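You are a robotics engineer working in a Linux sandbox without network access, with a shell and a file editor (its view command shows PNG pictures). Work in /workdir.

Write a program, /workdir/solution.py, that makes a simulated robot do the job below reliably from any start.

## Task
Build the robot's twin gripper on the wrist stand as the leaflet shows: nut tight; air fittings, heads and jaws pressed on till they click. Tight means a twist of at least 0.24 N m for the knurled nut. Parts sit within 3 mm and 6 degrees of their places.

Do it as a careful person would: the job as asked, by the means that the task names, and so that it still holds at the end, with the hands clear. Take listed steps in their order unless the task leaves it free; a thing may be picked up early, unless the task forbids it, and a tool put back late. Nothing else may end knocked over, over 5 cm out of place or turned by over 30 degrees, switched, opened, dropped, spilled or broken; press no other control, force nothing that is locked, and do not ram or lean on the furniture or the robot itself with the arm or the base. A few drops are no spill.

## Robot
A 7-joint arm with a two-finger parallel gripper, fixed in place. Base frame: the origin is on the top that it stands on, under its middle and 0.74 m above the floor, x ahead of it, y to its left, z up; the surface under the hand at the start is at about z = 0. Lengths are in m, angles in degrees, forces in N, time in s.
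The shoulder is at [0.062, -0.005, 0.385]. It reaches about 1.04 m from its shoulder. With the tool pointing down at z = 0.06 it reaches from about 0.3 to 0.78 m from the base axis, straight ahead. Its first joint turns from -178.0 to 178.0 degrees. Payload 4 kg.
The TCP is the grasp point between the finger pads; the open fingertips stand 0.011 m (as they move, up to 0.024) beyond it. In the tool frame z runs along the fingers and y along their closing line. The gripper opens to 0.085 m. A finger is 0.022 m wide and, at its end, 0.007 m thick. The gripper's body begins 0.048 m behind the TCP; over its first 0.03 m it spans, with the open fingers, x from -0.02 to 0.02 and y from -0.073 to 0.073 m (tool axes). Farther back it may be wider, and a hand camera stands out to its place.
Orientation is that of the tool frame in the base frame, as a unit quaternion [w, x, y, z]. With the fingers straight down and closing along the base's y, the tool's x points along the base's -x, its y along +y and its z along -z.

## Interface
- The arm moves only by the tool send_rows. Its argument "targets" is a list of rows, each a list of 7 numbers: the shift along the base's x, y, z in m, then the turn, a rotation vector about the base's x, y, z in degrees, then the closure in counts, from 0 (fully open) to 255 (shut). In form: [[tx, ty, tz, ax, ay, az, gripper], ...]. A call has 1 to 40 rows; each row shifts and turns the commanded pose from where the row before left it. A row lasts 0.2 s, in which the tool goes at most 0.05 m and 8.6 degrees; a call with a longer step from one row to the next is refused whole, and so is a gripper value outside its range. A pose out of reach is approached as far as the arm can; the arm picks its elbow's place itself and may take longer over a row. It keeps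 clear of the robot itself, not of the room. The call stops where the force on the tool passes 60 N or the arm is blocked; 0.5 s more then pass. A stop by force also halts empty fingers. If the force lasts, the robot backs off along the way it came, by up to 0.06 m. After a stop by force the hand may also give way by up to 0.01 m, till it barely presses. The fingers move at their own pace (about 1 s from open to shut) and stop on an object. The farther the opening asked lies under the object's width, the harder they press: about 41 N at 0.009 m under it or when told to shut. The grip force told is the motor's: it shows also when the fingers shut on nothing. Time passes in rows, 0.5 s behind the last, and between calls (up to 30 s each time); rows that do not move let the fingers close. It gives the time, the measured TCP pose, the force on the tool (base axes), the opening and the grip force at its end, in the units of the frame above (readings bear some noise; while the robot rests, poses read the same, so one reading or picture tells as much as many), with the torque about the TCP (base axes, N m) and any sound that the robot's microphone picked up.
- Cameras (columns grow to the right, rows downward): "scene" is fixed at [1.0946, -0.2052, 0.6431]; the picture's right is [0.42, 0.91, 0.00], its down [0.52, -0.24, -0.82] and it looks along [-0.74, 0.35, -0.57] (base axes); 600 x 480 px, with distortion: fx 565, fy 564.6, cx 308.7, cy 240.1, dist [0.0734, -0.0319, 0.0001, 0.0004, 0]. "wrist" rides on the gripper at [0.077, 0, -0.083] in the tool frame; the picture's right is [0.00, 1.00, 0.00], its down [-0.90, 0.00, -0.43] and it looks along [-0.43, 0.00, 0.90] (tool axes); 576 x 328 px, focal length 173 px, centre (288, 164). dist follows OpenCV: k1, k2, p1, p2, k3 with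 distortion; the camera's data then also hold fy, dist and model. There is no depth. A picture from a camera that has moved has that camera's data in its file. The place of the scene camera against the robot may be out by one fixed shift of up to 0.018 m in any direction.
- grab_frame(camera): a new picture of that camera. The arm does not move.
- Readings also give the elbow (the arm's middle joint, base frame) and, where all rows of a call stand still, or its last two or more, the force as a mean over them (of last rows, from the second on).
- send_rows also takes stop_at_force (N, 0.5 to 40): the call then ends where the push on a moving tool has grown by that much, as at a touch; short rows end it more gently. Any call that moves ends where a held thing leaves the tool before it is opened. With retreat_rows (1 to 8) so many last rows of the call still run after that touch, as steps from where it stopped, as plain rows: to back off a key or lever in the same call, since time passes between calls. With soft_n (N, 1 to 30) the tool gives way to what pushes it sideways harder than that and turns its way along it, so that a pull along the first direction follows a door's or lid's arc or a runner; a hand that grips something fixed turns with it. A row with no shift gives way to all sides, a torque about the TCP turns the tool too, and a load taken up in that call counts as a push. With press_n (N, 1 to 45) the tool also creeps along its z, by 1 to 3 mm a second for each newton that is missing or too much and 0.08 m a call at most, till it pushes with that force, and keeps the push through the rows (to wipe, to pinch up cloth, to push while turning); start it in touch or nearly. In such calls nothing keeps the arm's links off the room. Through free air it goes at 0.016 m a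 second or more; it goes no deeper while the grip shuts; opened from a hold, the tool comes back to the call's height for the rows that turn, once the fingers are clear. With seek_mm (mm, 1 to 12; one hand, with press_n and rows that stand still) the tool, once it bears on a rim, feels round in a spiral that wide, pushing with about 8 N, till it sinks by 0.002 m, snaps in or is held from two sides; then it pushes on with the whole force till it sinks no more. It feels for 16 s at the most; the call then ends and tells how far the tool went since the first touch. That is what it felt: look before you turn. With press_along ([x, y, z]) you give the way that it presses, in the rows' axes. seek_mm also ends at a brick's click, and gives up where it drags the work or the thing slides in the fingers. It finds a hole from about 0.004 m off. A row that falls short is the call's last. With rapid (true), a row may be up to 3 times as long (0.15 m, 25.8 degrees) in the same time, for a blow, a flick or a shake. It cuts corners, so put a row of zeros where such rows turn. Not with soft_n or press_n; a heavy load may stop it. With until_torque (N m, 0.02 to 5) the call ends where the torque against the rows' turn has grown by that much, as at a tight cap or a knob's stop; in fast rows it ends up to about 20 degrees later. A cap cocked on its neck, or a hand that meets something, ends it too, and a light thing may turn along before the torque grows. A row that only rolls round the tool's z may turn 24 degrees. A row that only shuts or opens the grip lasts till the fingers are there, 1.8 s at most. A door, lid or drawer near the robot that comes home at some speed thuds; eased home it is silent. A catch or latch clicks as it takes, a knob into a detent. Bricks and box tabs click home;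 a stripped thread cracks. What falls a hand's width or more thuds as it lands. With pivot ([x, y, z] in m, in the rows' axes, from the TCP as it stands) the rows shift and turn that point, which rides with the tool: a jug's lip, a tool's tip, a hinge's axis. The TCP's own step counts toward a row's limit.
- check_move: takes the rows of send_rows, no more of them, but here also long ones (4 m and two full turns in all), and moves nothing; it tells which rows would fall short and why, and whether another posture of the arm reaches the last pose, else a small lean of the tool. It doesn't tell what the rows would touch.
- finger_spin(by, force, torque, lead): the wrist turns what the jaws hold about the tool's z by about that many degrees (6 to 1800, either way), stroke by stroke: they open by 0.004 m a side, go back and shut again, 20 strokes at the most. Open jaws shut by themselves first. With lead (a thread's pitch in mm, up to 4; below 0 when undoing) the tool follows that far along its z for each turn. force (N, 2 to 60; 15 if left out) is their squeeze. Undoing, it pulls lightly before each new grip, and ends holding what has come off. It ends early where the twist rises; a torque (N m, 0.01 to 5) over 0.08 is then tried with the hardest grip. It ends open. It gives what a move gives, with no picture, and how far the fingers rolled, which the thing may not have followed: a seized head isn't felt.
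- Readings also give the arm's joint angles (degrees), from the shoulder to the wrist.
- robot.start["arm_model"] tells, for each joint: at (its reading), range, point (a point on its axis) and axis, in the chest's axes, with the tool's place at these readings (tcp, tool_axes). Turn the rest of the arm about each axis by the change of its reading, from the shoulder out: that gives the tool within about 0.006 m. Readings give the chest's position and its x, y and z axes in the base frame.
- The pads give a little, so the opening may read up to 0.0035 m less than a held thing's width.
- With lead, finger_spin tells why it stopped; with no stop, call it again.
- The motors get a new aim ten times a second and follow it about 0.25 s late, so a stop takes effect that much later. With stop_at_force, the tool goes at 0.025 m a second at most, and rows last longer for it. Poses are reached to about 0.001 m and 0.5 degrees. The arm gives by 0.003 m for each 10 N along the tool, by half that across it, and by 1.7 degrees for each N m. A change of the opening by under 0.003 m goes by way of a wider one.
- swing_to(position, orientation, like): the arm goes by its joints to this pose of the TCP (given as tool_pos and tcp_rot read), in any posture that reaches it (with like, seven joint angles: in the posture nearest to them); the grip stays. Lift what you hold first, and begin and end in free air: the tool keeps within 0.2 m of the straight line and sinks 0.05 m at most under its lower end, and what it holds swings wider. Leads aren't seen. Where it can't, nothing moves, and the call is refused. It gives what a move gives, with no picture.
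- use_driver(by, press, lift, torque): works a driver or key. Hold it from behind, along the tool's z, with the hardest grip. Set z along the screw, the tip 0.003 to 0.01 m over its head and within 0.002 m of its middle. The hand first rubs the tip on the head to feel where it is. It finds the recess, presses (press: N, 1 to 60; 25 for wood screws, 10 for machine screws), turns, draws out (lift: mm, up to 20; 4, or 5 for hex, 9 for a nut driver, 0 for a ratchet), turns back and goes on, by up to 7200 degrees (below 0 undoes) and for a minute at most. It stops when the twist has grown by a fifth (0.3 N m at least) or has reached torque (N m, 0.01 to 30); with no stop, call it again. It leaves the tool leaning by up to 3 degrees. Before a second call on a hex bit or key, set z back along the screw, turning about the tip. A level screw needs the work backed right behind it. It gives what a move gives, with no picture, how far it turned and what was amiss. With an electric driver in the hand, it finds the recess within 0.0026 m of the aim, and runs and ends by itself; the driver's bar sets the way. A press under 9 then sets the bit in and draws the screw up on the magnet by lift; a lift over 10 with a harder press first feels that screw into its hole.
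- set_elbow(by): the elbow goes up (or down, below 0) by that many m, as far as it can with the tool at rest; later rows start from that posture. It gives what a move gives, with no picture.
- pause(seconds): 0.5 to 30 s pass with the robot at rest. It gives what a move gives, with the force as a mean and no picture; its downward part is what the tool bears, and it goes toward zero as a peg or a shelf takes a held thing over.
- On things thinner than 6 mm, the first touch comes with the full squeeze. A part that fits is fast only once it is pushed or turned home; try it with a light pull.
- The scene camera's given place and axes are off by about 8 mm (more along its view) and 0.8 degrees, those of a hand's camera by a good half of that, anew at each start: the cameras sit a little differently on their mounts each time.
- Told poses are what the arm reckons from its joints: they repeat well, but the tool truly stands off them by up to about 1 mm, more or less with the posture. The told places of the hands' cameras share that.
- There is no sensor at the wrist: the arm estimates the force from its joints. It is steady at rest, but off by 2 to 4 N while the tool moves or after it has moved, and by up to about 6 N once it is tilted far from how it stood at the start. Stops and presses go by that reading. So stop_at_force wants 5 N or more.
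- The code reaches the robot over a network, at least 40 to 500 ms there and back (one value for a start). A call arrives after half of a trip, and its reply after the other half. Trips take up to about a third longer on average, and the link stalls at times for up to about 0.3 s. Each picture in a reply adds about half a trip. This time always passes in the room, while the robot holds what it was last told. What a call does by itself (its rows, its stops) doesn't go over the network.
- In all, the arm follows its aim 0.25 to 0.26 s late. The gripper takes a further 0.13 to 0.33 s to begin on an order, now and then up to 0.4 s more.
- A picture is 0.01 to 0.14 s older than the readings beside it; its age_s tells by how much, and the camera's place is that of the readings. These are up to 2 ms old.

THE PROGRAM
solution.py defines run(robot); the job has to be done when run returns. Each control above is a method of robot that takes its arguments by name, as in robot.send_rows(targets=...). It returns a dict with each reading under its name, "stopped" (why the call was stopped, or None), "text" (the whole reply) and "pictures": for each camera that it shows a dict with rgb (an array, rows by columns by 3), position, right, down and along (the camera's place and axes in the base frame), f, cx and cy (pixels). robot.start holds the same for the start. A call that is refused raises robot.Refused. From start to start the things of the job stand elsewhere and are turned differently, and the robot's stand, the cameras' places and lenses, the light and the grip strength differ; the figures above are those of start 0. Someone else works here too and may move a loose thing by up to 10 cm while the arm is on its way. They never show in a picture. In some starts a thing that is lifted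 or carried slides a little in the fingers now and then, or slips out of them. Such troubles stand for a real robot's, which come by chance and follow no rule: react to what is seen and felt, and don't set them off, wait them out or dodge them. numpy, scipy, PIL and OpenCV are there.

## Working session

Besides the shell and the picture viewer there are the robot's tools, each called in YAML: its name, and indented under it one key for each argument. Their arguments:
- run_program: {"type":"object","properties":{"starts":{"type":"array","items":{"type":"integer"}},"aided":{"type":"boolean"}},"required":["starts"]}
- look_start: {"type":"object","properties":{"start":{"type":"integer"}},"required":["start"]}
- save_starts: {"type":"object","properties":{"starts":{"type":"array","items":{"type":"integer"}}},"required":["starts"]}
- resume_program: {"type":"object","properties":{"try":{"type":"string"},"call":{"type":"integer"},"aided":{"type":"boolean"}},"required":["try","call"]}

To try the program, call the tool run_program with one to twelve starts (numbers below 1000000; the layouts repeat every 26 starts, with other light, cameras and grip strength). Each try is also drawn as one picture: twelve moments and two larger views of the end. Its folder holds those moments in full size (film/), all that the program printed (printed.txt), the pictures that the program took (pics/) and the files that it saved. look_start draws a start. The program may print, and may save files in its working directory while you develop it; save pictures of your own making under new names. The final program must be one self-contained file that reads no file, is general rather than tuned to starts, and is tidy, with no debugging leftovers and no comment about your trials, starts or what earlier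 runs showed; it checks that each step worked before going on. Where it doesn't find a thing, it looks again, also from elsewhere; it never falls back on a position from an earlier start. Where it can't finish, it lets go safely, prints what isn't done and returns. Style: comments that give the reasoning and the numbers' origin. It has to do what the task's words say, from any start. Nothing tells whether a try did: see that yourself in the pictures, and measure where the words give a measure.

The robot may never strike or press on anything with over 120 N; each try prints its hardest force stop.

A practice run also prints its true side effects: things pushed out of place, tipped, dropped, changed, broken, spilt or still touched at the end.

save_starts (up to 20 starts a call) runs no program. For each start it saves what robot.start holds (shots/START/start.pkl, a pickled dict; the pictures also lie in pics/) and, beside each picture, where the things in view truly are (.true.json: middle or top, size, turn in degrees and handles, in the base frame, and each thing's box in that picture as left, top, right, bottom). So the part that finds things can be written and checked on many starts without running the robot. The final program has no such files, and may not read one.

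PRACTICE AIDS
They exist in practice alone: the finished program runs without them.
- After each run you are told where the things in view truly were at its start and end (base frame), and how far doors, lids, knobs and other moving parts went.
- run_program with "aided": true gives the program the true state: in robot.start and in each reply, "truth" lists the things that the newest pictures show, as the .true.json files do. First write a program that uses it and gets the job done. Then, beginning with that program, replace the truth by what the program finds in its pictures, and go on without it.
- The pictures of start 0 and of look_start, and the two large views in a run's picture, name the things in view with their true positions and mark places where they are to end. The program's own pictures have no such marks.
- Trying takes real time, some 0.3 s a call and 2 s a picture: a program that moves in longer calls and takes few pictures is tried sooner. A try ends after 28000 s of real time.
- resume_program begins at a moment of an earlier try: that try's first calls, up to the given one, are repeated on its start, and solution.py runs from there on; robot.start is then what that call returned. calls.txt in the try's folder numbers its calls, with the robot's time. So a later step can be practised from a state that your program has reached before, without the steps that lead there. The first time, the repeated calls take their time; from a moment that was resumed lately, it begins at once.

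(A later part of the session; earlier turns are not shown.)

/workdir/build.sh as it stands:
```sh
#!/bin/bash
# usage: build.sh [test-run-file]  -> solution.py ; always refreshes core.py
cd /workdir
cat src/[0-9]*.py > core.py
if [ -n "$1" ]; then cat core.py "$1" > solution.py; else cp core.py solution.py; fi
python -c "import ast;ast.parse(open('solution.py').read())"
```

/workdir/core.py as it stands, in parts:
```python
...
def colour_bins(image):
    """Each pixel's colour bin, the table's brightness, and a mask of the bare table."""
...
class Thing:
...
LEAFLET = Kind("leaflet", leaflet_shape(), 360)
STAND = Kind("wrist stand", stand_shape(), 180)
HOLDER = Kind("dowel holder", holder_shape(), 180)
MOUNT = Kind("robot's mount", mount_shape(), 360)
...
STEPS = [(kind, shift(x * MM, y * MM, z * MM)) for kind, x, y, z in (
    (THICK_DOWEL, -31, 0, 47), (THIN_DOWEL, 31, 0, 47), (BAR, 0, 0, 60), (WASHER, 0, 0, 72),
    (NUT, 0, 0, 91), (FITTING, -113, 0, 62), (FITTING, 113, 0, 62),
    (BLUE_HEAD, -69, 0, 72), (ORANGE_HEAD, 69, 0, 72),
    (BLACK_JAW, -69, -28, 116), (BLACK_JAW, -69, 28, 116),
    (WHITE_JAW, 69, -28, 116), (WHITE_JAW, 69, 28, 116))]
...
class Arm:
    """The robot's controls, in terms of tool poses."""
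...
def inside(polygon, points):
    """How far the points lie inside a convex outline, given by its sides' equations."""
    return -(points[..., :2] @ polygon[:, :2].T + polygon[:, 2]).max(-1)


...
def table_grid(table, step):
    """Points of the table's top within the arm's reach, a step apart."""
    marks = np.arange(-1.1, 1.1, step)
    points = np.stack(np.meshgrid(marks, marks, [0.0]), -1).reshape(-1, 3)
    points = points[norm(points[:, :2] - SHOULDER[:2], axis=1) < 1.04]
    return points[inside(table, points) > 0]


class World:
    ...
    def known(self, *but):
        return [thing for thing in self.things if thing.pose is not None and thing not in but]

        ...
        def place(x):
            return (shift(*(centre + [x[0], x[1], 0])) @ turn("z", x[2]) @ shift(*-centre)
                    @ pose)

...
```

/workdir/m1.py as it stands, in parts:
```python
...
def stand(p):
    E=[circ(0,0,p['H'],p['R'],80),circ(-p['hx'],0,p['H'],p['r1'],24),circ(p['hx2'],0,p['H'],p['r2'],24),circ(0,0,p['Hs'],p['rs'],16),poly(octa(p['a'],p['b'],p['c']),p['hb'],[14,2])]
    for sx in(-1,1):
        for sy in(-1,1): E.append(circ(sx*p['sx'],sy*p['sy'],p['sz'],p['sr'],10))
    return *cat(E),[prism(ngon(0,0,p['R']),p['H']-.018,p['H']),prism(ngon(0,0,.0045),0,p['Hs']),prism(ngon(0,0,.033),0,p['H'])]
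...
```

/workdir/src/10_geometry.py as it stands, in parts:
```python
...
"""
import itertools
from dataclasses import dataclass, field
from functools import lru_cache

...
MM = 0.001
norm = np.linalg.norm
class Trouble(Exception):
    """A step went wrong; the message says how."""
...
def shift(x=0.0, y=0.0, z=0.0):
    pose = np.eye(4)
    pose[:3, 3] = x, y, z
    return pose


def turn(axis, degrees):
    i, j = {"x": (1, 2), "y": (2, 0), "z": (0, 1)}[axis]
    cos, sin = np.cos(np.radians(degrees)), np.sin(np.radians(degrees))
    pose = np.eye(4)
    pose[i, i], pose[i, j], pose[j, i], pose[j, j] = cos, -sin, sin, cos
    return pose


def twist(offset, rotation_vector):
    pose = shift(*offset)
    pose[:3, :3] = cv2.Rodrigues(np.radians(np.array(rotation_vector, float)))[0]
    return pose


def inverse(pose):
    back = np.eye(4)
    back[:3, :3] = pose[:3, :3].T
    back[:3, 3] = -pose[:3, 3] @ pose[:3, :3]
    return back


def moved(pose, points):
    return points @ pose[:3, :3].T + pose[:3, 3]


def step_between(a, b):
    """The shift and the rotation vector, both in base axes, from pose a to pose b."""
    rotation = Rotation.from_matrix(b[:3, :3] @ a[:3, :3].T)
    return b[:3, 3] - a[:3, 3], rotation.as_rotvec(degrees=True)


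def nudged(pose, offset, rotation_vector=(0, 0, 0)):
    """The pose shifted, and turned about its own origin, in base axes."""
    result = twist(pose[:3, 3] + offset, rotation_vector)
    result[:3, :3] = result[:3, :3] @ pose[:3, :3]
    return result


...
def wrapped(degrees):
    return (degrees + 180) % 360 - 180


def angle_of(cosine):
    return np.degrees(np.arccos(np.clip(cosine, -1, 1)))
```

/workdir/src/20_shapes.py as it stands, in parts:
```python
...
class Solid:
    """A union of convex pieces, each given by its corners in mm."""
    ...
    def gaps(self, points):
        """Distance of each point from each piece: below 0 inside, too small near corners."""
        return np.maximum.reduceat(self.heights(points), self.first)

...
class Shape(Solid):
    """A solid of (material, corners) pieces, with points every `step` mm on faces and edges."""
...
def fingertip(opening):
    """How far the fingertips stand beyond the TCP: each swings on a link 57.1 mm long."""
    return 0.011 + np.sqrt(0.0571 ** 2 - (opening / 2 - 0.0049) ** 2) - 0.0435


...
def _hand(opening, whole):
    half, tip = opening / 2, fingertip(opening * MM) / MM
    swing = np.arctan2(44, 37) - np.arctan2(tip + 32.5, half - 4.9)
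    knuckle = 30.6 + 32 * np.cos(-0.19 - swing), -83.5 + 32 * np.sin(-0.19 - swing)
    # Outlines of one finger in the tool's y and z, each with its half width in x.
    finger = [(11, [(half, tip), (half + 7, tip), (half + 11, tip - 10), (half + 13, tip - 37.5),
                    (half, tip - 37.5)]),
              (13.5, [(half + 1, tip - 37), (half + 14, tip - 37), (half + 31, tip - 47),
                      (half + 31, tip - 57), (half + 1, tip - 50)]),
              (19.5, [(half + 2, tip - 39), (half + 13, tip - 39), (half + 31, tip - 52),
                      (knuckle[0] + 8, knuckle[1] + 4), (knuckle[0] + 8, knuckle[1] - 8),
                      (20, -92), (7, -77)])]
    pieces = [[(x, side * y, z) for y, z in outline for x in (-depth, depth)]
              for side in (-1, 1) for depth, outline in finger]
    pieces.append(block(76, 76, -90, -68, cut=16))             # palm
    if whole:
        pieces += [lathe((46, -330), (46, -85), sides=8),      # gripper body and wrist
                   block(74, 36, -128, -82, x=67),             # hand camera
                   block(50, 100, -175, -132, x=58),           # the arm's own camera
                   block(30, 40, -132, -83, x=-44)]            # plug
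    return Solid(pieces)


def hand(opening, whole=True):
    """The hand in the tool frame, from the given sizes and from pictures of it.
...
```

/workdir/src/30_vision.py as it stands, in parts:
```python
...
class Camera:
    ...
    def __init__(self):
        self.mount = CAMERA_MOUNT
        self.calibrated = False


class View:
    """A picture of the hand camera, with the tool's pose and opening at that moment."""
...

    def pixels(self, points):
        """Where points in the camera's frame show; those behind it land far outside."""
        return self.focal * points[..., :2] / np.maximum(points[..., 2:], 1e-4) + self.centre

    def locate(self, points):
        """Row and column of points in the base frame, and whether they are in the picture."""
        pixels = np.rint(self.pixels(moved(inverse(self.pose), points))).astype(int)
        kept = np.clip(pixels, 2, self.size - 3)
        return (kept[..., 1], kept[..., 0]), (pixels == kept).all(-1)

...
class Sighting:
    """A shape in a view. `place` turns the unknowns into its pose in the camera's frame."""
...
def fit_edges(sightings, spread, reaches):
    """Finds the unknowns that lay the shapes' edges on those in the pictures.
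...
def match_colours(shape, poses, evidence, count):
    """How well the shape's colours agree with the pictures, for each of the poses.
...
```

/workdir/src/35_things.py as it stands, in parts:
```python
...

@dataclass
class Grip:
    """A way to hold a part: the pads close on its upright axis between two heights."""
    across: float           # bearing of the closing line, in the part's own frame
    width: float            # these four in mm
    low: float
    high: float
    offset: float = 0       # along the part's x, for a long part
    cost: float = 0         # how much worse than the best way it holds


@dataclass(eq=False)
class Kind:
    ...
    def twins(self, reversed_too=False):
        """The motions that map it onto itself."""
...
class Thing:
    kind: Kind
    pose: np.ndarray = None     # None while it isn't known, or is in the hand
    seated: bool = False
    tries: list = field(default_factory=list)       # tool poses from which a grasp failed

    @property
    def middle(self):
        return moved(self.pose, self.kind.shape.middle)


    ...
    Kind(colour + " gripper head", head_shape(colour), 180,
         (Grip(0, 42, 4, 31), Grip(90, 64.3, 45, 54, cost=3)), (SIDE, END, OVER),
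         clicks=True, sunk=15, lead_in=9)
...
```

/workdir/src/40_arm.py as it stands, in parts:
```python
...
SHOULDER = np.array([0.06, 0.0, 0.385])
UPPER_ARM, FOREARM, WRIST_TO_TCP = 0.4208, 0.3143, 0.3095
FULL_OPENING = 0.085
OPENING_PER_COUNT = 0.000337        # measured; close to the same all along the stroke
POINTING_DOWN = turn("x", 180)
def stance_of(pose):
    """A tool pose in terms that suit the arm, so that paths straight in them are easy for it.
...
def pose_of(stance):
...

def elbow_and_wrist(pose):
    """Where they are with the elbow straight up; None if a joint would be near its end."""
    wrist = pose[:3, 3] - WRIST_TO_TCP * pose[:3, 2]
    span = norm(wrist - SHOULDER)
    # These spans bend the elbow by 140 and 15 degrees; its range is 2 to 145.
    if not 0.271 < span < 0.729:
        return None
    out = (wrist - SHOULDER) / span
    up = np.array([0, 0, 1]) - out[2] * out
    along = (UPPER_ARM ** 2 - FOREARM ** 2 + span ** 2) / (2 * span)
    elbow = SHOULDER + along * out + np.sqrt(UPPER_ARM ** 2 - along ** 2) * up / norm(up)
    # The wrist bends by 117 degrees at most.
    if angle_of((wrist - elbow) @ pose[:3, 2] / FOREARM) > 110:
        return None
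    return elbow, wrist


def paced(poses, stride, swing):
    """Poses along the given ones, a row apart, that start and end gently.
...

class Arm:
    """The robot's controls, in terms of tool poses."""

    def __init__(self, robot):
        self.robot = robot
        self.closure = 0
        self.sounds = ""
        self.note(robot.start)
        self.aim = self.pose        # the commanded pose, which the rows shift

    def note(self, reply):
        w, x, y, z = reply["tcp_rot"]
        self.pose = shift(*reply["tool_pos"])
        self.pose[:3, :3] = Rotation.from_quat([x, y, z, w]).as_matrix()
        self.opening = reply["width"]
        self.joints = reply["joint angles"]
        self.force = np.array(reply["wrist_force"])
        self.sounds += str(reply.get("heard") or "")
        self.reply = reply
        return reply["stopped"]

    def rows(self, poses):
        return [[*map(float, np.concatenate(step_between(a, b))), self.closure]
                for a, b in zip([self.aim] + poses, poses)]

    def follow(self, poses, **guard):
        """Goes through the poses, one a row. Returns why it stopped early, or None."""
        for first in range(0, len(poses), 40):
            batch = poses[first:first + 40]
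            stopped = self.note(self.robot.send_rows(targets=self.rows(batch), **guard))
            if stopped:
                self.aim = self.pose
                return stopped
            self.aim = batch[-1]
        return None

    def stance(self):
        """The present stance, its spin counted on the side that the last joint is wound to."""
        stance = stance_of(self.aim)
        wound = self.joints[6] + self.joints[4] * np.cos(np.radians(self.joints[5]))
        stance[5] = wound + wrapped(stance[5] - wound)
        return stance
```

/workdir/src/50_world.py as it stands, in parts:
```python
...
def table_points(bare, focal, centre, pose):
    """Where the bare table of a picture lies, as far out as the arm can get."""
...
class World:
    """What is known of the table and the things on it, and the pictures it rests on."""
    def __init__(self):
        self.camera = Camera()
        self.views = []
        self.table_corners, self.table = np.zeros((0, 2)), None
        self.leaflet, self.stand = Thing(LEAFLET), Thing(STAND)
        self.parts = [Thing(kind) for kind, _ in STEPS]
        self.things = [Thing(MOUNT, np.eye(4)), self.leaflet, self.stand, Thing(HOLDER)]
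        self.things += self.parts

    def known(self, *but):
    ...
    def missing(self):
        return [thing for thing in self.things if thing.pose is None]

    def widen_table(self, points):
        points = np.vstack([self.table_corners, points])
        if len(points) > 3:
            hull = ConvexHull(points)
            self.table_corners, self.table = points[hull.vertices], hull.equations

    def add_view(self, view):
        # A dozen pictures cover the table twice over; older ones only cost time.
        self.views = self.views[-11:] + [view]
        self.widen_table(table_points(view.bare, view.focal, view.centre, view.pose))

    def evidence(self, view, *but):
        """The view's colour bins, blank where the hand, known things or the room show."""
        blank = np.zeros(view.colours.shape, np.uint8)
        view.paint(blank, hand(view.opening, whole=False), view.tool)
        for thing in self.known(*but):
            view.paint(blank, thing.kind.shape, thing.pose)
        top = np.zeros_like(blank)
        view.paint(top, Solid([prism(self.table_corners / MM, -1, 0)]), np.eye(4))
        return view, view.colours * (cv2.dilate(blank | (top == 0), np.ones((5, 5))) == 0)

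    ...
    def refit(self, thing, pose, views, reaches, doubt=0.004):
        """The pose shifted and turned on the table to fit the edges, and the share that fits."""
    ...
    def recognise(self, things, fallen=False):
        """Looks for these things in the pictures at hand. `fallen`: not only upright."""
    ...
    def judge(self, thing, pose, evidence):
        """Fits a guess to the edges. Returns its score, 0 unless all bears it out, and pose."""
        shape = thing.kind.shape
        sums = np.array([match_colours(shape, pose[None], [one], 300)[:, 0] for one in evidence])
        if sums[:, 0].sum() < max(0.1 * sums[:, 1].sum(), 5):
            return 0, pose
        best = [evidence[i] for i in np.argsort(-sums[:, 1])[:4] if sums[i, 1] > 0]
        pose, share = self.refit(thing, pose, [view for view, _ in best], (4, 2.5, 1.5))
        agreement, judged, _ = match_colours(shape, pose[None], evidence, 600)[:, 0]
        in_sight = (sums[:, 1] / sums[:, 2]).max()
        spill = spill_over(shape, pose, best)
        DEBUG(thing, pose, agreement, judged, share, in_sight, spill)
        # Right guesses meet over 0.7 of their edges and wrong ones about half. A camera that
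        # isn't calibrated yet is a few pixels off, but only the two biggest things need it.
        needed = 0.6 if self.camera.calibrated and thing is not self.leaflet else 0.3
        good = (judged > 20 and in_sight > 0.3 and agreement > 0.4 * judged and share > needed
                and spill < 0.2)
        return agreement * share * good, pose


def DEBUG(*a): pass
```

View /workdir/v/a.png

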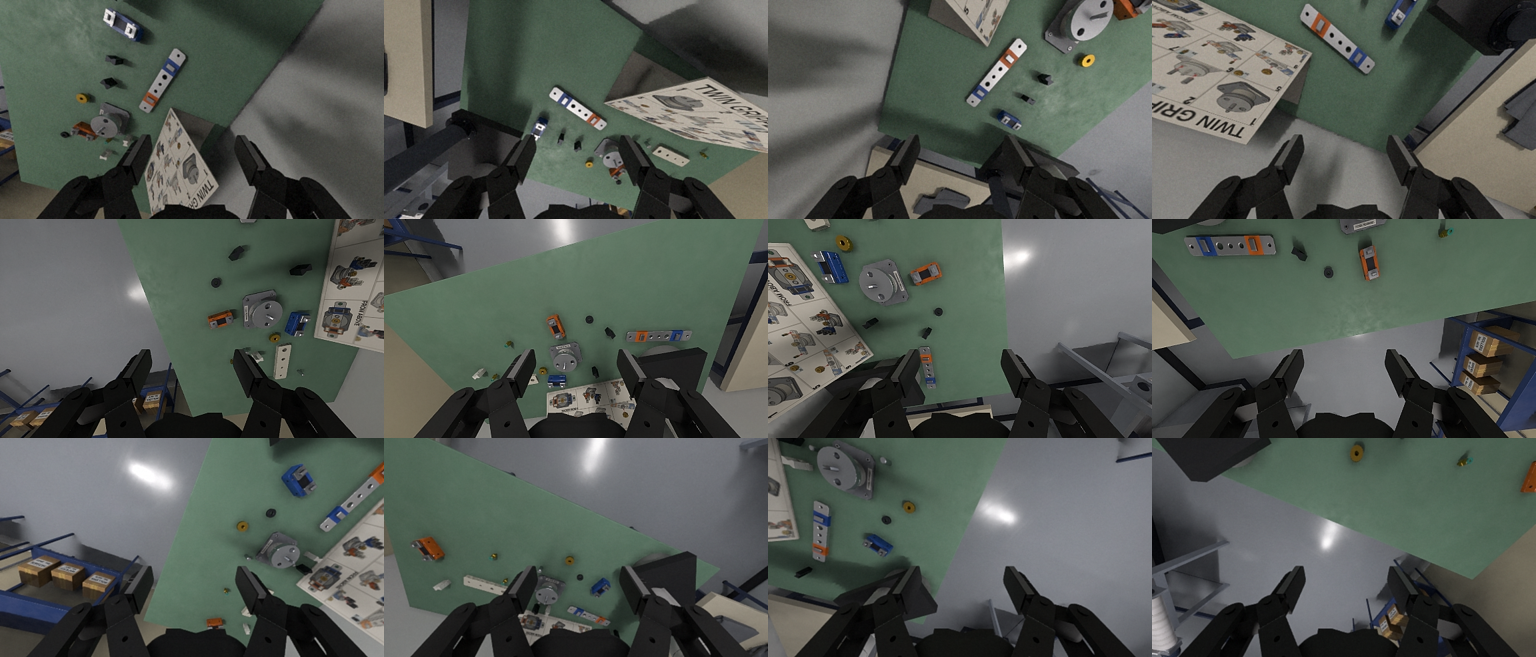

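```bash
cd /workdir && export OMP_NUM_THREADS=1 && python - <<'E'
s=open('src/20_shapes.py').read()
s=s.replace("    return Solid(pieces)\n\n\ndef hand","    return Shape([(\"black\", piece) for piece in pieces], 12) if whole else Solid(pieces)\n\n\ndef hand")
open('src/20_shapes.py','w').write(s)
s=open('src/35_things.py').read()
s=s.replace("@dataclass\nclass Grip","@dataclass(frozen=True)\nclass Grip")
open('src/35_things.py','w').write(s)

s=open('src/40_arm.py').read()
a=s.index('class Arm:')
s=s[:a]+'''class Arm:
    """The robot's controls, in terms of tool poses."""

    def __init__(self, robot):
        self.robot = robot
        self.closure = 0
        self.sounds = ""
        self.note(robot.start)
        self.aim = self.pose        # the commanded pose, which the rows shift

    def note(self, reply):
        w, x, y, z = reply["tcp_rot"]
        self.pose = shift(*reply["tool_pos"])
        self.pose[:3, :3] = Rotation.from_quat([x, y, z, w]).as_matrix()
        self.opening = reply["width"]
        self.joints = reply["joint angles"]
        self.elbow = np.array(reply["elbow"])
        self.force = np.array(reply["wrist_force"])
        self.sounds += str(reply.get("heard") or "")
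        self.text = reply["text"]
        return reply["stopped"]

    def follow(self, poses, **guard):
        """Goes through the poses, one a row. Returns why it stopped early, or None."""
        for first in range(0, len(poses), 40):
            path = [self.aim] + poses[first:first + 40]
            rows = [[*map(float, np.concatenate(step_between(a, b))), self.closure]
                    for a, b in zip(path, path[1:])]
            stopped = self.note(self.robot.send_rows(targets=rows, **guard))
            if stopped and "row's line" in self.text:
                line = paced(path, 0.2 * MM, 0.2)
                self.aim = min(line, key=lambda pose: norm((pose - self.pose)[:3, 3]))
            else:
                self.aim = self.pose if stopped else path[-1]
            if stopped:
                return stopped
        return None

    def move(self, poses, stride, swing=4, **guard):
        """Goes along the poses at `stride` m and `swing` degrees a row."""
        return self.follow(paced([self.aim] + poses, stride, swing), **guard)

    def set_opening(self, opening):
        self.closure = int(np.clip(round((FULL_OPENING - opening) / OPENING_PER_COUNT), 0, 255))
        return self.follow([self.aim])

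    def trust_readings(self):
        """In free air the tool is where it was sent, give or take 0.6 mm and a slow drift."""
        offset, rotation = step_between(self.aim, self.pose)
        share = 1 if norm(offset) > 3 * MM or norm(rotation) > 1.5 else 0.3
        self.aim = nudged(self.aim, offset * share, rotation * share)

    def raise_elbow(self):
        """Turning the tool swings the elbow out; the plans count on it being up."""
        for _ in range(3):
            links = elbow_and_wrist(self.pose, strict=False)
            if norm(self.elbow - links[0]) < 0.05:
                return
            self.note(self.robot.set_elbow(by=0.3))

    def stance(self, pose):
        """The stance of a pose near the present one, with the spin wound as it is now."""
        stance = stance_of(pose)
        now = stance_of(self.pose)[5]
        # Past a half turn, the last joint's side tells which way it is wound.
        if abs(now) > 150 and now * self.joints[6] < 0:
            now -= 360 * np.sign(now)
        stance[5] = now + wrapped(stance[5] - now)
        return stance


'''
s=s.replace('''def elbow_and_wrist(pose):
    """Where they are with the elbow straight up; None if a joint would be near its end."""''','''def elbow_and_wrist(pose, strict=True):
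    """Where they are with the elbow straight up; if strict, None near a joint's end."""''')
s=s.replace("    if not 0.271 < span < 0.729:","    if strict and not 0.271 < span < 0.729:")
s=s.replace("np.sqrt(UPPER_ARM ** 2 - along ** 2) * up / norm(up)","abs(UPPER_ARM ** 2 - along ** 2) ** 0.5 * up / norm(up)")
s=s.replace("    if angle_of((wrist - elbow) @ pose[:3, 2] / FOREARM) > 110:","    if strict and angle_of((wrist - elbow) @ pose[:3, 2] / FOREARM) > 110:")
open('src/40_arm.py','w').write(s)
E
cat > src/60_room.py <<'E'
# ------------------------------------------------------------------- paths

MARGIN = 0.02           # kept from all things on the way; the arm cuts corners by up to half that
SPIN_LIMIT = 155        # the last joint ends at about 175
UP = np.array([0.0, 0.0, 1.0])


@dataclass
class Body:
    """What moves with the tool: the hand at some opening, and perhaps a part in it."""
    opening: float
    load: Shape = None
    load_pose: np.ndarray = None        # in the tool frame

    @property
    def floor(self):
        """How low it travels. An empty hand clears any loose part, known or not (55 mm)."""
        return 0.075 if self.load is None else 0.03

    @cached_property
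    def cloud(self):
        points = hand(self.opening).cloud
        if self.load is None:
            return points
        return np.vstack([points, moved(self.load_pose, self.load.cloud[::7])])


class Room:
    """The free space as it is known now: points on all things, and a map of their heights."""
    CELL, CELLS = 0.005, 520

    def __init__(self, world, *but):
        self.wall = world.wall
        self.points = np.float32(np.vstack([moved(thing.pose, thing.kind.shape.cloud)
                                            for thing in world.known(*but)]))
        heights = np.zeros((self.CELLS, self.CELLS), np.float32)
        np.maximum.at(heights, self.cells(self.points), self.points[:, 2] + MARGIN)
        size = 2 * round(MARGIN / self.CELL) + 1
        self.heights = cv2.dilate(heights, cv2.getStructuringElement(cv2.MORPH_ELLIPSE,
                                                                     (size, size)))
        # Only the leaflet and the post stand high enough to meet the arm's links.
        apart = norm(self.points[:, :2] - SHOULDER[:2], axis=1) > 0.07
        self.tall = self.points[apart & (self.points[:, 2] > 0.15)][::9]

    def cells(self, points):
        index = np.clip(np.rint(points[..., :2] / self.CELL) + self.CELLS // 2, 0, self.CELLS - 1)
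        return tuple(np.moveaxis(index.astype(int), -1, 0))

    def from_wall(self, points):
        return -(points @ self.wall[:3] + self.wall[3])

    def lift(self, pose, body):
        """How much higher the tool has to be to pass over everything here."""
        points = moved(pose, body.cloud)
        return (np.maximum(self.heights[self.cells(points)], body.floor) - points[:, 2]).max()

    def gap(self, pose, solid):
        """The least distance from a solid at this pose to any thing, up to MARGIN."""
        points = moved(np.float32(inverse(pose)), self.points)
        low, high = solid.corners.min(0) - MARGIN, solid.corners.max(0) + MARGIN
        for axis in (1, 0, 2):
            points = points[(points[:, axis] > low[axis]) & (points[:, axis] < high[axis])]
        return min(solid.gaps(points).min(initial=MARGIN),
                   self.from_wall(moved(pose, solid.corners)).min())

    def reaches(self, pose):
        """Whether the arm gets there with its links (46 mm in radius) clear of the room."""
        links = elbow_and_wrist(pose)
        if links is None:
            return False
        elbow, wrist = links
        # The elbow may be out by 0.1 m before it is raised again.
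        if self.from_wall(elbow) < 0.15 or self.from_wall(wrist) < 0.08:
            return False
        for a, b in ((SHOULDER, elbow), (elbow, wrist)):
            along = np.clip((self.tall - a) @ (b - a) / norm(b - a) ** 2, 0, 1)
            if norm(self.tall - a - along[:, None] * (b - a), axis=1).min() < 0.07:
                return False
        return True

    def way_out(self, pose, body, least=0.002, directions=None):
        """Poses on a straight way from here into the open, and the hand's narrowest gap on it.

        The way is None where the hand would come nearer than `least` to anything, or the
        part in it nearer than it is at first.
        """
        back = -pose[:3, 2]
        if directions is None:
            directions = [back] if back[2] > 0.99 else [back, UP, back * [1, 1, 0.3]]
        loaded = body.load is not None
        leeway = min(self.gap(pose @ body.load_pose, body.load) - MM, least) if loaded else 0
        for direction in directions:
            way, narrowest = [], MARGIN
            for distance in np.arange(0, 0.35, 0.012):
                way.append(nudged(pose, direction / norm(direction) * distance))
                if not self.reaches(way[-1]):
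                    break
                narrowest = min(narrowest, self.gap(way[-1], hand(body.opening)))
                if narrowest < least or (
                        loaded and self.gap(way[-1] @ body.load_pose, body.load) < leeway):
                    break
                if self.lift(way[-1], body) <= 0:
                    return way, narrowest
        return None, 0

    def route(self, start, goal, body):
        """Poses between two stances in the open that arch over all things; None if none do."""
        # How far the hand's outermost points go for a change of 1 in each term of a stance.
        length = np.abs(goal - start) @ [0.012, 1, 1, 0.005, 0.005, 0.002]
        shares = np.linspace(0, 1, int(length / MARGIN) + 8)
        best = None
        for bow in (0, -0.08, 0.08, -0.16, 0.16):
            stances = start + shares[:, None] * (goal - start)
            stances[:, 1] += bow * np.sin(np.pi * shares)
            lifts = np.array([max(self.lift(pose_of(stance), body), 0) for stance in stances])
            # Once up it stays up till the last thing is passed, and it climbs a step early.
            lifts = np.maximum.reduce([lifts, np.r_[lifts[1:], 0], np.r_[0, lifts[:-1]]])
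            needed = stances[:, 2] + lifts
            stances[:, 2] = np.minimum(np.maximum.accumulate(needed),
                                       np.maximum.accumulate(needed[::-1])[::-1])
            poses = [pose_of(stance) for stance in stances]
            cost = lifts.max() + abs(bow) / 2
            if (best is None or cost < best[0]) and all(
                    self.reaches(pose) and self.from_wall(moved(pose, body.cloud)).min() > 0.01
                    for pose in poses[1:-1]):
                best = cost, poses + [pose_of(goal)]
                if cost < 0.12:
                    break
        return best and best[1]

    def free_spots(self, table, near):
        """Points of the table in easy reach with room to put a part down, the best first."""
        points = table_grid(table, 0.02)
        reach = norm(points[:, :2] - SHOULDER[:2], axis=1)
        points = points[(reach > 0.36) & (reach < 0.6) & (inside(table, points) > 0.06)]
        room = cv2.distanceTransform(np.uint8(self.heights == 0), cv2.DIST_L2, 5) * self.CELL
        merit = (np.minimum(room[self.cells(points)], np.minimum(inside(table, points), 0.1))
                 - norm(points[:, :2] - near[:2], axis=1) / 20)
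        spots = []
        for point in points[np.argsort(-merit)]:
            if all(norm(point - spot) > 0.06 for spot in spots):
                spots.append(point)
        return spots[:4]


E
cat > src/65_holds.py <<'E'
# ------------------------------------------------------------------ grasps

STEEPEST = 62           # lean of the tool; beyond it the palm or the camera meets the table


@dataclass
class Hold:
    """A way to have a part in the hand."""
    grip: Grip
    frame: np.ndarray       # the grip's frame in the part's: it closes along y
    tool: np.ndarray        # the tool's pose in the grip's frame
    cost: float

    def body(self, kind, opening=None):
        return Body(opening or self.grip.width * MM, kind.shape, inverse(self.frame @ self.tool))


def lean_of(pose):
    return angle_of(-pose[2, 2])


@lru_cache(maxsize=None)
def place_pads(grip, tilt, floors):
    """The tool's pose in the grip's frame, and how many mm of the axis the pads then cover.

    The tool leans by `tilt` about the closing line. Each floor (a, b, c) keeps the
    fingertips to a x + b z > c, in mm.
    """
    axes = turn("y", tilt) @ POINTING_DOWN
    across, along = axes[::2, 0], axes[::2, 2]
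    tips = np.stack(np.meshgrid(np.arange(-30.0, 31), np.arange(-20.0, 60, 0.5)), -1)
    tips = tips.reshape(-1, 2)
    spare = np.min([tips @ floor[:2] - 11 * abs(across @ floor[:2]) - floor[2]
                    for floor in floors], axis=0)
    tips, spare = tips[spare >= 0], spare[spare >= 0]
    if not len(tips):
        return None, 0
    heights = np.arange(grip.low + 0.5, grip.high)
    offsets = tips[:, None] - heights[:, None] * [0, 1]
    sideways, depth = offsets @ across, offsets @ along
    # A pad is 22 mm wide. Its rim counts less, as the aim may be 2 mm out, and so does its
    # root, where a load makes the fingers curl.
    cover = (np.clip((11 - np.abs(sideways)) / 4, 0, 1) * np.clip(depth / 3, 0, 1)
             * np.clip((28 - depth) / 8, 0, 1)).sum(1)
    best = np.argmax(cover - np.abs(sideways.mean(1)) / 20 + np.minimum(spare, 4) / 3)
    return (shift(tips[best, 0] * MM, 0, tips[best, 1] * MM) @ axes
            @ shift(z=-fingertip(grip.width * MM))), cover[best]


def resting(kind, frame, pitch):
    """The pose of a grip's frame, pitched about its y, when the part rests on the table."""
    pose = turn("y", pitch)
    return shift(z=-moved(pose @ inverse(frame), kind.shape.corners)[:, 2].min()) @ pose


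def holds_for(part, pitch, seat):
    """The holds by which a part can be taken where it is and set down, the easiest first.

    It is to be set down with the grip's frame pitched by `pitch`, on its seat or the table.
    """
    kind, result = part.kind, []
    for twin, grip in itertools.product(kind.twins(reversed_too=True), kind.grips):
        frame = twin @ shift(grip.offset * MM) @ turn("z", grip.across - 90)
        here, there = part.pose @ frame, resting(kind, frame, pitch)
        if abs(here[2, 1]) > 0.2:       # one finger would have to go under it
            continue
        floors = [(0, 1, max(kind.sunk * seat + 2, grip.free_below))] * (pitch == 0)
        for pose in (here, there):
            low = 1.5 - pose[2, 3] / MM + abs(pose[2, 1]) * (grip.width / 2 + 15)
            floors.append((round(pose[2, 0], 2), round(pose[2, 2], 2), round(low, 1)))
        for tilt in range(-180, 180, 5):
            axes = turn("y", tilt) @ POINTING_DOWN
            leans = np.array([lean_of(here @ axes), lean_of(there @ axes)])
            if leans.max() > STEEPEST or (seat and leans[1] > 40):
                continue
            tool, cover = place_pads(grip, tilt, tuple(floors))
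            if cover > 3:
                cost = grip.cost + 8 / cover + ((leans / (40, 20 if seat else 40)) ** 2).sum()
                result.append(Hold(grip, frame, tool, cost))
    return sorted(result, key=lambda hold: hold.cost)


def pose_cost(room, pose, body, directions=None):
    """How awkward a tool pose is, and the way out of it; infinite where it can't be had."""
    spin = abs(stance_of(pose)[5])
    if spin > SPIN_LIMIT or moved(pose, hand(body.opening).corners)[:, 2].min() < MM:
        return np.inf, None
    way, gap = room.way_out(pose, body, directions=directions)
    if way is None:
        return np.inf, None
    span = norm(elbow_and_wrist(pose)[1] - SHOULDER)
    strain = max(span - 0.70, 0.29 - span, 0) / 0.02
    return max(0.007 - gap, 0) / 0.0015 + (spin / SPIN_LIMIT) ** 4 + strain, way


def best_release(room, kind, hold, goals, spin):
    """The cost and the pose of the best of these poses for a held part, coming from a spin."""
    body = hold.body(kind, hold.grip.width * MM + RELEASE)
    tools = [goal @ hold.frame @ hold.tool for goal, _ in goals]
    costs = [extra + abs(stance_of(tool)[5] - spin) / 200 for tool, (_, extra) in zip(tools, goals)]
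    best = np.inf, None
    for index in np.argsort(costs):
        if costs[index] >= best[0]:
            break
        cost = costs[index] + pose_cost(room, tools[index], body, [UP])[0]
        if cost < best[0]:
            best = cost, goals[index][0]
    return best


RELEASE = 0.008         # how much wider than a part the fingers open to let it go


def table_goals(room, world, kind, frame, pitch):
    """Poses, each with a cost, for a part put down on a free spot with its grip so pitched."""
    rest = resting(kind, frame, pitch) @ inverse(frame)
    rest[:2, 3] -= moved(rest, kind.shape.middle)[:2]
    goals = [(shift(*spot) @ turn("z", yaw) @ rest, rank / 2)
             for rank, spot in enumerate(room.free_spots(world.table, world.stand.middle))
             for yaw in range(0, 360, 20)]
    return [goal for goal in goals if room.gap(goal[0], kind.shape) > 0.012]


def seat_goals(world, part):
    return [(world.stand.pose @ part.seat @ twin, 0) for twin in part.kind.twins()]


@dataclass
class Plan:
    cost: float
    hold: Hold
    opening: float          # on the way in
    way_in: np.ndarray      # direction from the part back to where the hand comes from
    pitch: float            # how the grip's frame is to be pitched at the end
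    to_seat: bool


def plan_grasp(world, part, spin):
    """The best way to take a part: straight to its seat, or else first to a better place."""
    kind, best = part.kind, None
    with_it, without = Room(world), Room(world, part)
    # A detour by the table costs 6. From upside down it takes two, the first onto its side.
    upside_down = part.pose[2, 2] < -0.5 and not kind.reversible
    for detour, pitch in ((0, 0), (6, 0)) + ((12, 90), (12, -90)) * upside_down:
        releases = {}
        for hold in holds_for(part, pitch, seat=not detour):
            if best and detour + hold.cost >= best.cost:
                break
            pose = part.pose @ hold.frame @ hold.tool
            cost = detour + hold.cost + abs(stance_of(pose)[5] - spin) / 400 + sum(
                4 for tried in part.tries if norm(step_between(tried, pose)[1]) < 20)
            if best and cost >= best.cost:
                continue
            options = []
            for room_to_spare, extra in ((0.016, 0), (0.008, 1)):
                opening = min(hold.grip.width * MM + room_to_spare, FULL_OPENING)
                awkward, way = pose_cost(with_it, pose, Body(opening))
                options.append((awkward + extra, opening, way))
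                if awkward < 1:
                    break
            awkward, opening, way = min(options, key=lambda option: option[0])
            if way is None or (best and cost + awkward >= best.cost):
                continue
            # All twins of a hold end alike, so the release is worked out once for them.
            key = hold.grip, hold.tool.round(4).tobytes()
            if key not in releases:
                goals = (table_goals(without, world, kind, hold.frame, pitch) if detour
                         else seat_goals(world, part))
                releases[key] = best_release(without, kind, hold, goals, 0)[0]
            cost += awkward + releases[key]
            if cost < (best.cost if best else np.inf) and without.way_out(pose, hold.body(kind))[0]:
                back = (way[-1] - way[0])[:3, 3]
                best = Plan(cost, hold, opening, back / norm(back), pitch, not detour)
    return best


E
python - <<'E'
s=open('src/10_geometry.py').read()
s=s.replace("from functools import lru_cache","from functools import cached_property, lru_cache")
open('src/10_geometry.py','w').write(s)
s=open('src/35_things.py').read()
s=s.replace('''    cost: float = 0         # how much worse than the best way it holds
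''','''    cost: float = 0         # how much worse than the best way it holds
    free_below: float = 0   # the fingers stay above this height, where the part is wider
''')
s=s.replace("Grip(90, 64.3, 45, 54, cost=3)","Grip(90, 64.3, 45, 54, cost=3, free_below=45.5)")
s=s.replace('''    kind: Kind
    pose: np.ndarray = None     # None while it isn't known, or is in the hand
    seated: bool = False
''','''    kind: Kind
    pose: np.ndarray = None     # None while it isn't known
    seat: np.ndarray = None     # where it belongs, in the stand's frame
    seated: bool = False
    last_seen: np.ndarray = None
''')
open('src/35_things.py','w').write(s)
E
```

```text
(no output)
```

```bash
cd /workdir && export OMP_NUM_THREADS=1 && python - <<'E'
s=open('src/50_world.py').read()
s=s.replace('''        self.leaflet, self.stand = Thing(LEAFLET), Thing(STAND)
        self.parts = [Thing(kind) for kind, _ in STEPS]
        self.things = [Thing(MOUNT, np.eye(4)), self.leaflet, self.stand, Thing(HOLDER)]
        self.things += self.parts
''','''        self.wall = None
        self.leaflet, self.stand, self.holder = Thing(LEAFLET), Thing(STAND), Thing(HOLDER)
        self.parts = [Thing(kind, seat=seat) for kind, seat in STEPS]
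        self.things = [Thing(MOUNT, np.eye(4)), self.leaflet, self.stand, self.holder, *self.parts]
''')
s=s.replace('''    def widen_table(self, points):''','''    def forget(self, thing):
        """The thing isn't where it was, and the pictures so far would mislead."""
        thing.last_seen, thing.pose, thing.seated = thing.middle, None, False
        self.views = []

    def widen_table(self, points):''')
s=s.replace('''    def add_view(self, view):
''','''    def add_view(self, view):
        """Takes a view in; a loose thing that it shows to be gone is forgotten."""
        for thing in (self.holder, *self.parts):
            if thing.pose is not None and not thing.seated and self.is_gone(thing, view):
                self.forget(thing)
''')
s=s.replace('''    def evidence(self, view, *but):''','''    def is_gone(self, thing, view):
        def contradicts(evidence):
            agreement, judged, facing = match_colours(thing.kind.shape, thing.pose[None],
                                                      [evidence], 200)[:, 0]
            return judged > max(60, facing / 2) and agreement < 0

        # The first test is quick, but takes no account of what may hide the thing.
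        return contradicts((view, view.colours)) and contradicts(self.evidence(view, thing))

    def evidence(self, view, *but):''')
s=s.replace('''        needed = 0.6 if self.camera.calibrated and thing is not self.leaflet else 0.3
        good = (judged > 20 and in_sight > 0.3 and agreement > 0.4 * judged and share > needed
                and spill < 0.2)
''','''        if thing in (self.leaflet, self.stand):
            good = agreement > max(0.5 * judged, 2500) and share > 0.25 and spill < 0.4
        else:
            good = (agreement > max(0.35 * judged, 15) and share > 0.6 and spill < 0.2
                    and in_sight > 0.35)
''')
s=s.replace('''        # Right guesses meet over 0.7 of their edges and wrong ones about half. A camera that
        # isn't calibrated yet is a few pixels off, but only the two biggest things need it.
''','''        # Right guesses meet over 0.7 of their edges and wrong ones about half. The two biggest
        # things are found before the camera is calibrated, when it is a few pixels off.
''')
s=s.replace('''

def DEBUG''','''
    def calibrate(self, views, reaches):
        """Fits the camera's place on the tool, and the stand's on the table, to its edges."""
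        mount, pose = self.camera.mount, self.stand.pose

        def results(x):
            return mount @ twist(x[:3], x[3:6]), pose @ shift(x[6], x[7]) @ turn("z", x[8])

        def place(x, view):
            new_mount, new_pose = results(x)
            return inverse(view.tool @ new_mount) @ new_pose

        sightings = [Sighting(view, STAND.shape, partial(place, view=view), []) for view in views]
        # The task gives the camera's error as a good half of 8 mm and 0.8 degrees.
        unknowns, share = fit_edges(sightings, [0.005] * 3 + [0.5] * 3 + [0.008, 0.008, 2], reaches)
        self.camera.mount, self.stand.pose = results(unknowns)
        return share

    def orient_stand(self, views):
        """Settles which of the stand's two holes is the big one."""
        fits = [self.refit(self.stand, self.stand.pose @ twin, views, (1.5, 1.5), doubt=0.001)
                for twin in STAND.twins()]
        DEBUG("orient", [fit[1] for fit in fits])
        self.stand.pose = max(fits, key=lambda fit: fit[1])[0]

    def place_wall(self):
        """The leaflet stands with its back to the wall, a good 20 mm from it."""
        normal = self.leaflet.pose[:3, 1]
        self.wall = np.append(normal, -normal @ moved(self.leaflet.pose, np.array([0, 0.116, 0])))

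    def clarity(self, view, points, hidden=True):
        """How well a view shows each of the points, from 0 to 1; best within 0.25 m."""
        where, seen = view.locate(points)
        # The fingers reach up to about six tenths of the picture's height.
        seen &= self.evidence(view)[1][where] > 0 if hidden else where[0] < 0.6 * view.size[1]
        return seen * np.minimum(0.25 ** 2 / ((points - view.pose[:3, 3]) ** 2).sum(1), 1)

    def unexplored(self, things):
        """Points just above the table, and how much a look at each may help to find things."""
        points = table_grid(self.table, 0.02)
        interest = sum(1 if thing.last_seen is None else
                       0.05 + np.exp(-(norm(points - thing.last_seen * [1, 1, 0], axis=1) / 0.12) ** 2)
                       for thing in things) * np.ones(len(points))
        strangers = self.strangers([self.evidence(view) for view in self.views],
                                   table_grid(self.table, 0.005))
        # Something that shows but isn't recognised yet is worth a closer look.
        points = np.vstack([points, strangers]) + [0, 0, 0.015]
        interest = np.append(interest, np.full(len(strangers), 2.0))
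        for view in self.views:
            interest *= 1 - 0.9 * self.clarity(view, points)
        return points, interest


def DEBUG''')
s=s.replace("        self.calibrated = False\n","")
open('src/50_world.py','w').write(s)
s=open('src/30_vision.py').read()
s=s.replace("        self.calibrated = False\n","")
s=s.replace('''    def pixels(self, points):''','''    def imagined_at(self, tool):
        """The same view from another tool pose, to tell what would be in sight there."""
        view = copy.copy(self)
        view.tool = tool
        return view

    def pixels(self, points):''')
open('src/30_vision.py','w').write(s)
s=open('src/10_geometry.py').read()
s=s.replace("cached_property, lru_cache","cached_property, lru_cache, partial").replace("import itertools\n","import copy\nimport itertools\n")
open('src/10_geometry.py','w').write(s)
E
cat > src/70_scout.py <<'E'
# ------------------------------------------------------ moving and looking

class Scout:
    """Takes the hand about the table without touching anything, and finds things."""

    def __init__(self, robot):
        self.robot = robot
        self.arm, self.world = Arm(robot), World()
        self.held, self.in_hand = None, None        # a part, and its pose in the tool frame

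    def body(self):
        if self.held:
            return Body(self.arm.opening, self.held.kind.shape, self.in_hand)
        return Body(self.arm.opening)

    def room(self):
        return Room(self.world, self.held)

    def view(self):
        picture = self.robot.grab_frame(camera="wrist")["pictures"]["wrist"]
        if self.held:
            self.held.pose = self.arm.pose @ self.in_hand
        return View(picture, self.world.camera, self.arm.pose, self.arm.opening)

    def look(self):
        view = self.view()
        self.world.add_view(view)
        return view

    def check_hold(self):
        """Notices when the part has left the fingers, which then shut on nothing."""
        if self.held and self.arm.opening < 0.006:
            part, self.held = self.held, None
            part.pose = self.arm.pose @ self.in_hand
            self.world.forget(part)
            raise Trouble(f"the {part.kind.name} slipped out of the fingers")

    def glide(self, poses):
        """Goes along poses in free air: at 0.2 m/s, or 0.12 m/s with a part in the hand."""
        stride, swing = (0.024, 6) if self.held else (0.04, 8)
        # After each 50 degrees or so that the tool has turned, the elbow is raised again.
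        stances = np.array([stance_of(pose)[3:] for pose in [self.arm.aim] + poses])
        turned = np.cumsum(np.abs(wrapped(np.diff(stances, axis=0))) @ [2, 0, 1])
        legs = np.minimum(turned / (turned[-1] + 1e-6), 0.999) * np.ceil(turned[-1] / 60) // 1
        for leg in np.unique(legs):
            stopped = self.arm.move([pose for pose, its in zip(poses, legs) if its == leg],
                                    stride, swing)
            self.check_hold()
            if stopped:
                raise Trouble(f"the arm was stopped on its way: {stopped}")
            self.arm.trust_readings()
            self.arm.raise_elbow()
            self.check_hold()

    def travel(self, goal, way_in=None):
        """Takes the tool to a pose: out into the open, over all things, and in again."""
        room, body, here = self.room(), self.body(), self.arm.aim
        # The hand may be touching something now; then it only has to get no deeper.
        least = min(room.gap(here, hand(body.opening)) - MM, 0.002)
        way_out = (room.way_out(here, body, least)[0]
                   or [here, nudged(here, UP * max(room.lift(here, body), 0))])
        way_in = room.way_out(goal, body, MM, None if way_in is None else [way_in])[0]
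        route = way_in and room.route(self.arm.stance(way_out[-1]), stance_of(way_in[-1]), body)
        if not route:
            raise Trouble("there is no free way to where the hand has to go")
        self.glide(way_out + route + way_in[::-1])

    def survey(self):
        """Finds the leaflet and the stand, calibrates the camera, and finds all the rest."""
        world = self.world
        self.arm.raise_elbow()
        for heading in self.safe_headings():
            spins = np.array([135, 45, -45, -135]) * np.sign(self.arm.stance(self.arm.aim)[5] + 0.1)
            for spin in spins:
                start = self.arm.stance(self.arm.aim)
                # At this height the fingertips clear the leaflet, the tallest thing, by 50 mm.
                goal = np.array([heading, 0.42, 0.33, 0, 0, spin])
                self.glide([pose_of(start + (goal - start) * share)
                            for share in np.linspace(0, 1, 30)])
                self.look()
            world.recognise([world.leaflet])
            world.recognise([world.stand])
            if world.leaflet.pose is not None and world.stand.pose is not None:
                break
        else:
            raise Trouble("the leaflet or the wrist stand is nowhere to be seen")
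        world.place_wall()
        self.calibrate(spins[::-1])
        world.leaflet.pose = world.refit(world.leaflet, world.leaflet.pose, world.views,
                                         (12, 8, 4, 2), doubt=0.02)[0]
        world.place_wall()
        world.recognise(world.missing())
        self.search(world.missing())

    def safe_headings(self):
        """Headings that keep the hand deep inside the table, and so far from the wall."""
        pictures = self.robot.start["pictures"]
        scene = pictures["scene"]
        pose = shift(*scene["position"])
        pose[:3, :3] = np.transpose([scene["right"], scene["down"], scene["along"]])
        bare = colour_bins(cv2.GaussianBlur(scene["rgb"].astype(np.float32), (0, 0), 1))[2]
        self.world.add_view(View(pictures["wrist"], self.world.camera, self.arm.pose,
                                 self.arm.opening))
        # The scene camera's place is a few cm out, which is good enough for this alone.
        table = ConvexHull(np.vstack([self.world.table_corners, table_points(
            bare, scene["f"], np.array([scene["cx"], scene["cy"]]), pose)])).equations
        best = max(range(-120, 121, 3),
                   key=lambda heading: inside(table, pose_of([heading, 0.42, 0, 0, 0, 0])[:3, 3]))
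        return best, best - 15, best + 15

    def calibrate(self, spins):
        """Looks at the stand from four sides, close up, to learn where the camera truly is."""
        world = self.world
        world.calibrate(world.views, (8, 6, 4, 3, 2))
        close = []
        for spin in spins:
            # With the TCP 30 mm past the stand, the stand is in the middle of the picture.
            stance = stance_of(shift(*world.stand.pose[:2, 3], 0.145) @ POINTING_DOWN)
            pose = pose_of(np.append(stance[:5], spin)) @ shift(-0.03)
            self.travel(nudged(pose, UP * max(self.room().lift(pose, self.body()), 0)))
            close.append(self.look())
        world.calibrate(world.views, (6, 4, 3, 2))
        world.orient_stand(close)
        share = world.calibrate(world.views, (2, 1.5, 1.5))
        DEBUG("calibrated", share)
        if share < 0.6:
            raise Trouble("the wrist stand doesn't look as it should")

    def search(self, things, fallen=False, looks=8):
        """Looks from place after place until these things are found, or the looks are spent."""
        world = self.world
        for count in range(looks):
            things = [thing for thing in things if thing.pose is None]
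            if not things:
                return
            self.travel(self.next_viewpoint(things))
            self.look()
            world.recognise(world.missing(), fallen or count >= 3)

    def next_viewpoint(self, things):
        """The tool pose that shows the most of what is still worth a look, for the least way."""
        world, room, here = self.world, self.room(), self.arm.stance(self.arm.aim)
        points, interest = world.unexplored(things)
        sample = world.views[-1] if world.views else self.look()

        def merit(stance, hidden):
            gain = interest @ world.clarity(sample.imagined_at(pose_of(stance)), points, hidden)
            return gain / (1 + np.abs(stance - here) @ [1 / 100, 1, 0, 0, 1 / 100, 1 / 300])

        # Near the robot the tool leans inward to look under the plate, and far off outward.
        stances = [np.array([heading, distance, height, 0, lean, spin])
                   for heading in range(-135, 136, 15) for spin in range(-135, 136, 45)
                   for distance, height, lean in ((0.36, 0.12, 25), (0.3, 0.16, 0), (0.42, 0.16, 0),
                                                  (0.54, 0.16, 0), (0.66, 0.16, 0), (0.66, 0.16, -35))
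                   if inside(world.table, pose_of([heading, distance, 0, 0, lean, 0])[:3, 3]) > 0]
        stances.sort(key=lambda stance: -merit(stance, hidden=False))
        body = self.body()
        free = (stance for stance in stances
                if room.reaches(pose_of(stance)) and room.lift(pose_of(stance), body) <= 0
                and room.gap(pose_of(stance), hand(body.opening)) > 0.015)
        for stance in sorted(itertools.islice(free, 30), key=lambda one: -merit(one, hidden=True)):
            if room.route(here, stance, body):
                return pose_of(stance)
        raise Trouble("there is no free place to look from")


E
cat > src/t_survey.py <<'E'
import pickle, time
def run(robot):
    LOG=[]; T=[]
    global DEBUG
    def DEBUG(*a):
        if isinstance(a[0],str): print(*a)
    class S(Scout):
        def view(self):
            r=robot.grab_frame(camera="wrist")
            LOG.append(dict(pic=r['pictures']['wrist'],pose=self.arm.pose,width=self.arm.opening,q=self.arm.joints,truth=r.get('truth')))
            return View(r['pictures']['wrist'], self.world.camera, self.arm.pose, self.arm.opening)
    s=S(robot)
    try: s.survey()
    except Trouble as e: print('TROUBLE',e)
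    finally:
        W=s.world
        pickle.dump(LOG,open('log.pkl','wb'))
        pickle.dump(dict(mount=W.camera.mount,poses=[t.pose for t in W.things],table=W.table_corners,wall=W.wall),open('world.pkl','wb'))
        print(len(LOG),'views, missing',[t.kind.name for t in W.missing()],'cpu',round(time.process_time()))
E
./build.sh src/t_survey.py
```

```text
(no output)
```

run_program:
  starts: [130,131]
  aided: true

```text
start 130: the program ran to its end; ended at 69 s after 41 calls; force stops 0; side effects: none; picture: runs/014_start130/film.png
truly, at the start (base frame, m): thick dowel middle [0.715, 0.086, 0.016], turned 179.0 degrees; thin dowel middle [0.703, 0.368, 0.016], turned -119.0 degrees; carrier bar middle [0.133, 0.252, 0.011], turned 1.0 degrees; thick washer middle [0.4, 0.022, 0.005], turned -21.0 degrees; knurled nut middle [0.169, 0.317, 0.011], turned -33.0 degrees; air fitting middle [0.586, 0.322, 0.019], turned 140.0 degrees; air fitting middle [0.747, 0.151, 0.019], turned -22.0 degrees; blue gripper head middle [0.306, 0.139, 0.028], turned -101.0 degrees; black vee jaw middle [0.511, 0.328, 0.022], turned -102.0 degrees; black vee jaw middle [0.052, 0.323, 0.022], turned -125.0 degrees; orange gripper head middle [0.413, 0.09, 0.028], turned 74.0 degrees; white vee jaw middle [0.578, 0.059, 0.022], turned 15.0 degrees; white vee jaw middle [0.603, 0.189, 0.022], turned 89.0 degrees
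truly, at the end (base frame, m): thick dowel middle [0.715, 0.086, 0.016], turned 179.0 degrees; thin dowel middle [0.703, 0.368, 0.016], turned -119.0 degrees; carrier bar middle [0.133, 0.252, 0.011], turned 1.0 degrees; thick washer middle [0.4, 0.022, 0.005], turned -21.0 degrees; knurled nut middle [0.169, 0.317, 0.011], turned -33.0 degrees; air fitting middle [0.586, 0.322, 0.019], turned 140.0 degrees; air fitting middle [0.747, 0.151, 0.019], turned -22.0 degrees; blue gripper head middle [0.306, 0.139, 0.028], turned -101.0 degrees; black vee jaw middle [0.511, 0.328, 0.022], turned -102.0 degrees; black vee jaw middle [0.052, 0.323, 0.022], turned -125.0 degrees; orange gripper head middle [0.413, 0.09, 0.028], turned 74.0 degrees; white vee jaw middle [0.578, 0.059, 0.022], turned 15.0 degrees; white vee jaw middle [0.603, 0.189, 0.022], turned 89.0 degrees; dowel holder middle [0.72, 0.3, 0.008], turned 0.0 degrees; leaflet middle [0.44, 0.485, 0.133], turned 2.0 degrees
orient [np.float64(0.8437752049466752), np.float64(0.7552270607680954)]
calibrated 0.8320255810357697
9 views, missing [] cpu 12

start 131: the program ran to its end; ended at 87 s after 48 calls; force stops 0; side effects: none; picture: runs/014_start131/film.png
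truly, at the start (base frame, m): thick dowel middle [0.617, 0.356, 0.016], turned -133.0 degrees; thin dowel middle [0.891, 0.239, 0.016], turned 101.0 degrees; carrier bar middle [0.273, 0.363, 0.011], turned -10.0 degrees; thick washer middle [0.673, 0.072, 0.005], turned -19.0 degrees; knurled nut middle [0.449, 0.132, 0.011], turned 137.0 degrees; air fitting middle [0.889, 0.428, 0.019], turned 38.0 degrees; air fitting middle [0.601, 0.253, 0.019], turned -167.0 degrees; blue gripper head middle [0.162, 0.219, 0.028], turned -4.0 degrees; black vee jaw middle [0.263, 0.213, 0.022], turned -88.0 degrees; black vee jaw middle [0.345, 0.211, 0.022], turned 62.0 degrees; orange gripper head middle [0.594, 0.164, 0.028], turned -5.0 degrees; white vee jaw middle [0.557, 0.327, 0.022], turned -168.0 degrees; white vee jaw middle [0.684, 0.26, 0.022], turned 93.0 degrees; leaflet middle [0.543, 0.539, 0.133], turned 4.0 degrees
truly, at the end (base frame, m): thick dowel middle [0.617, 0.356, 0.016], turned -133.0 degrees; thin dowel middle [0.891, 0.239, 0.016], turned 101.0 degrees; carrier bar middle [0.273, 0.363, 0.011], turned -10.0 degrees; thick washer middle [0.673, 0.072, 0.005], turned -19.0 degrees; knurled nut middle [0.449, 0.132, 0.011], turned 137.0 degrees; air fitting middle [0.889, 0.428, 0.019], turned 38.0 degrees; air fitting middle [0.601, 0.253, 0.019], turned -167.0 degrees; blue gripper head middle [0.162, 0.219, 0.028], turned -4.0 degrees; black vee jaw middle [0.263, 0.213, 0.022], turned -88.0 degrees; black vee jaw middle [0.345, 0.211, 0.022], turned 62.0 degrees; orange gripper head middle [0.594, 0.164, 0.028], turned -5.0 degrees; white vee jaw middle [0.557, 0.327, 0.022], turned -168.0 degrees; white vee jaw middle [0.684, 0.26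, 0.022], turned 93.0 degrees; leaflet middle [0.543, 0.539, 0.133], turned 4.0 degrees
orient [np.float64(0.852179774028891), np.float64(0.9014218592561711)]
calibrated 0.8795909036102649
14 views, missing [] cpu 19
```

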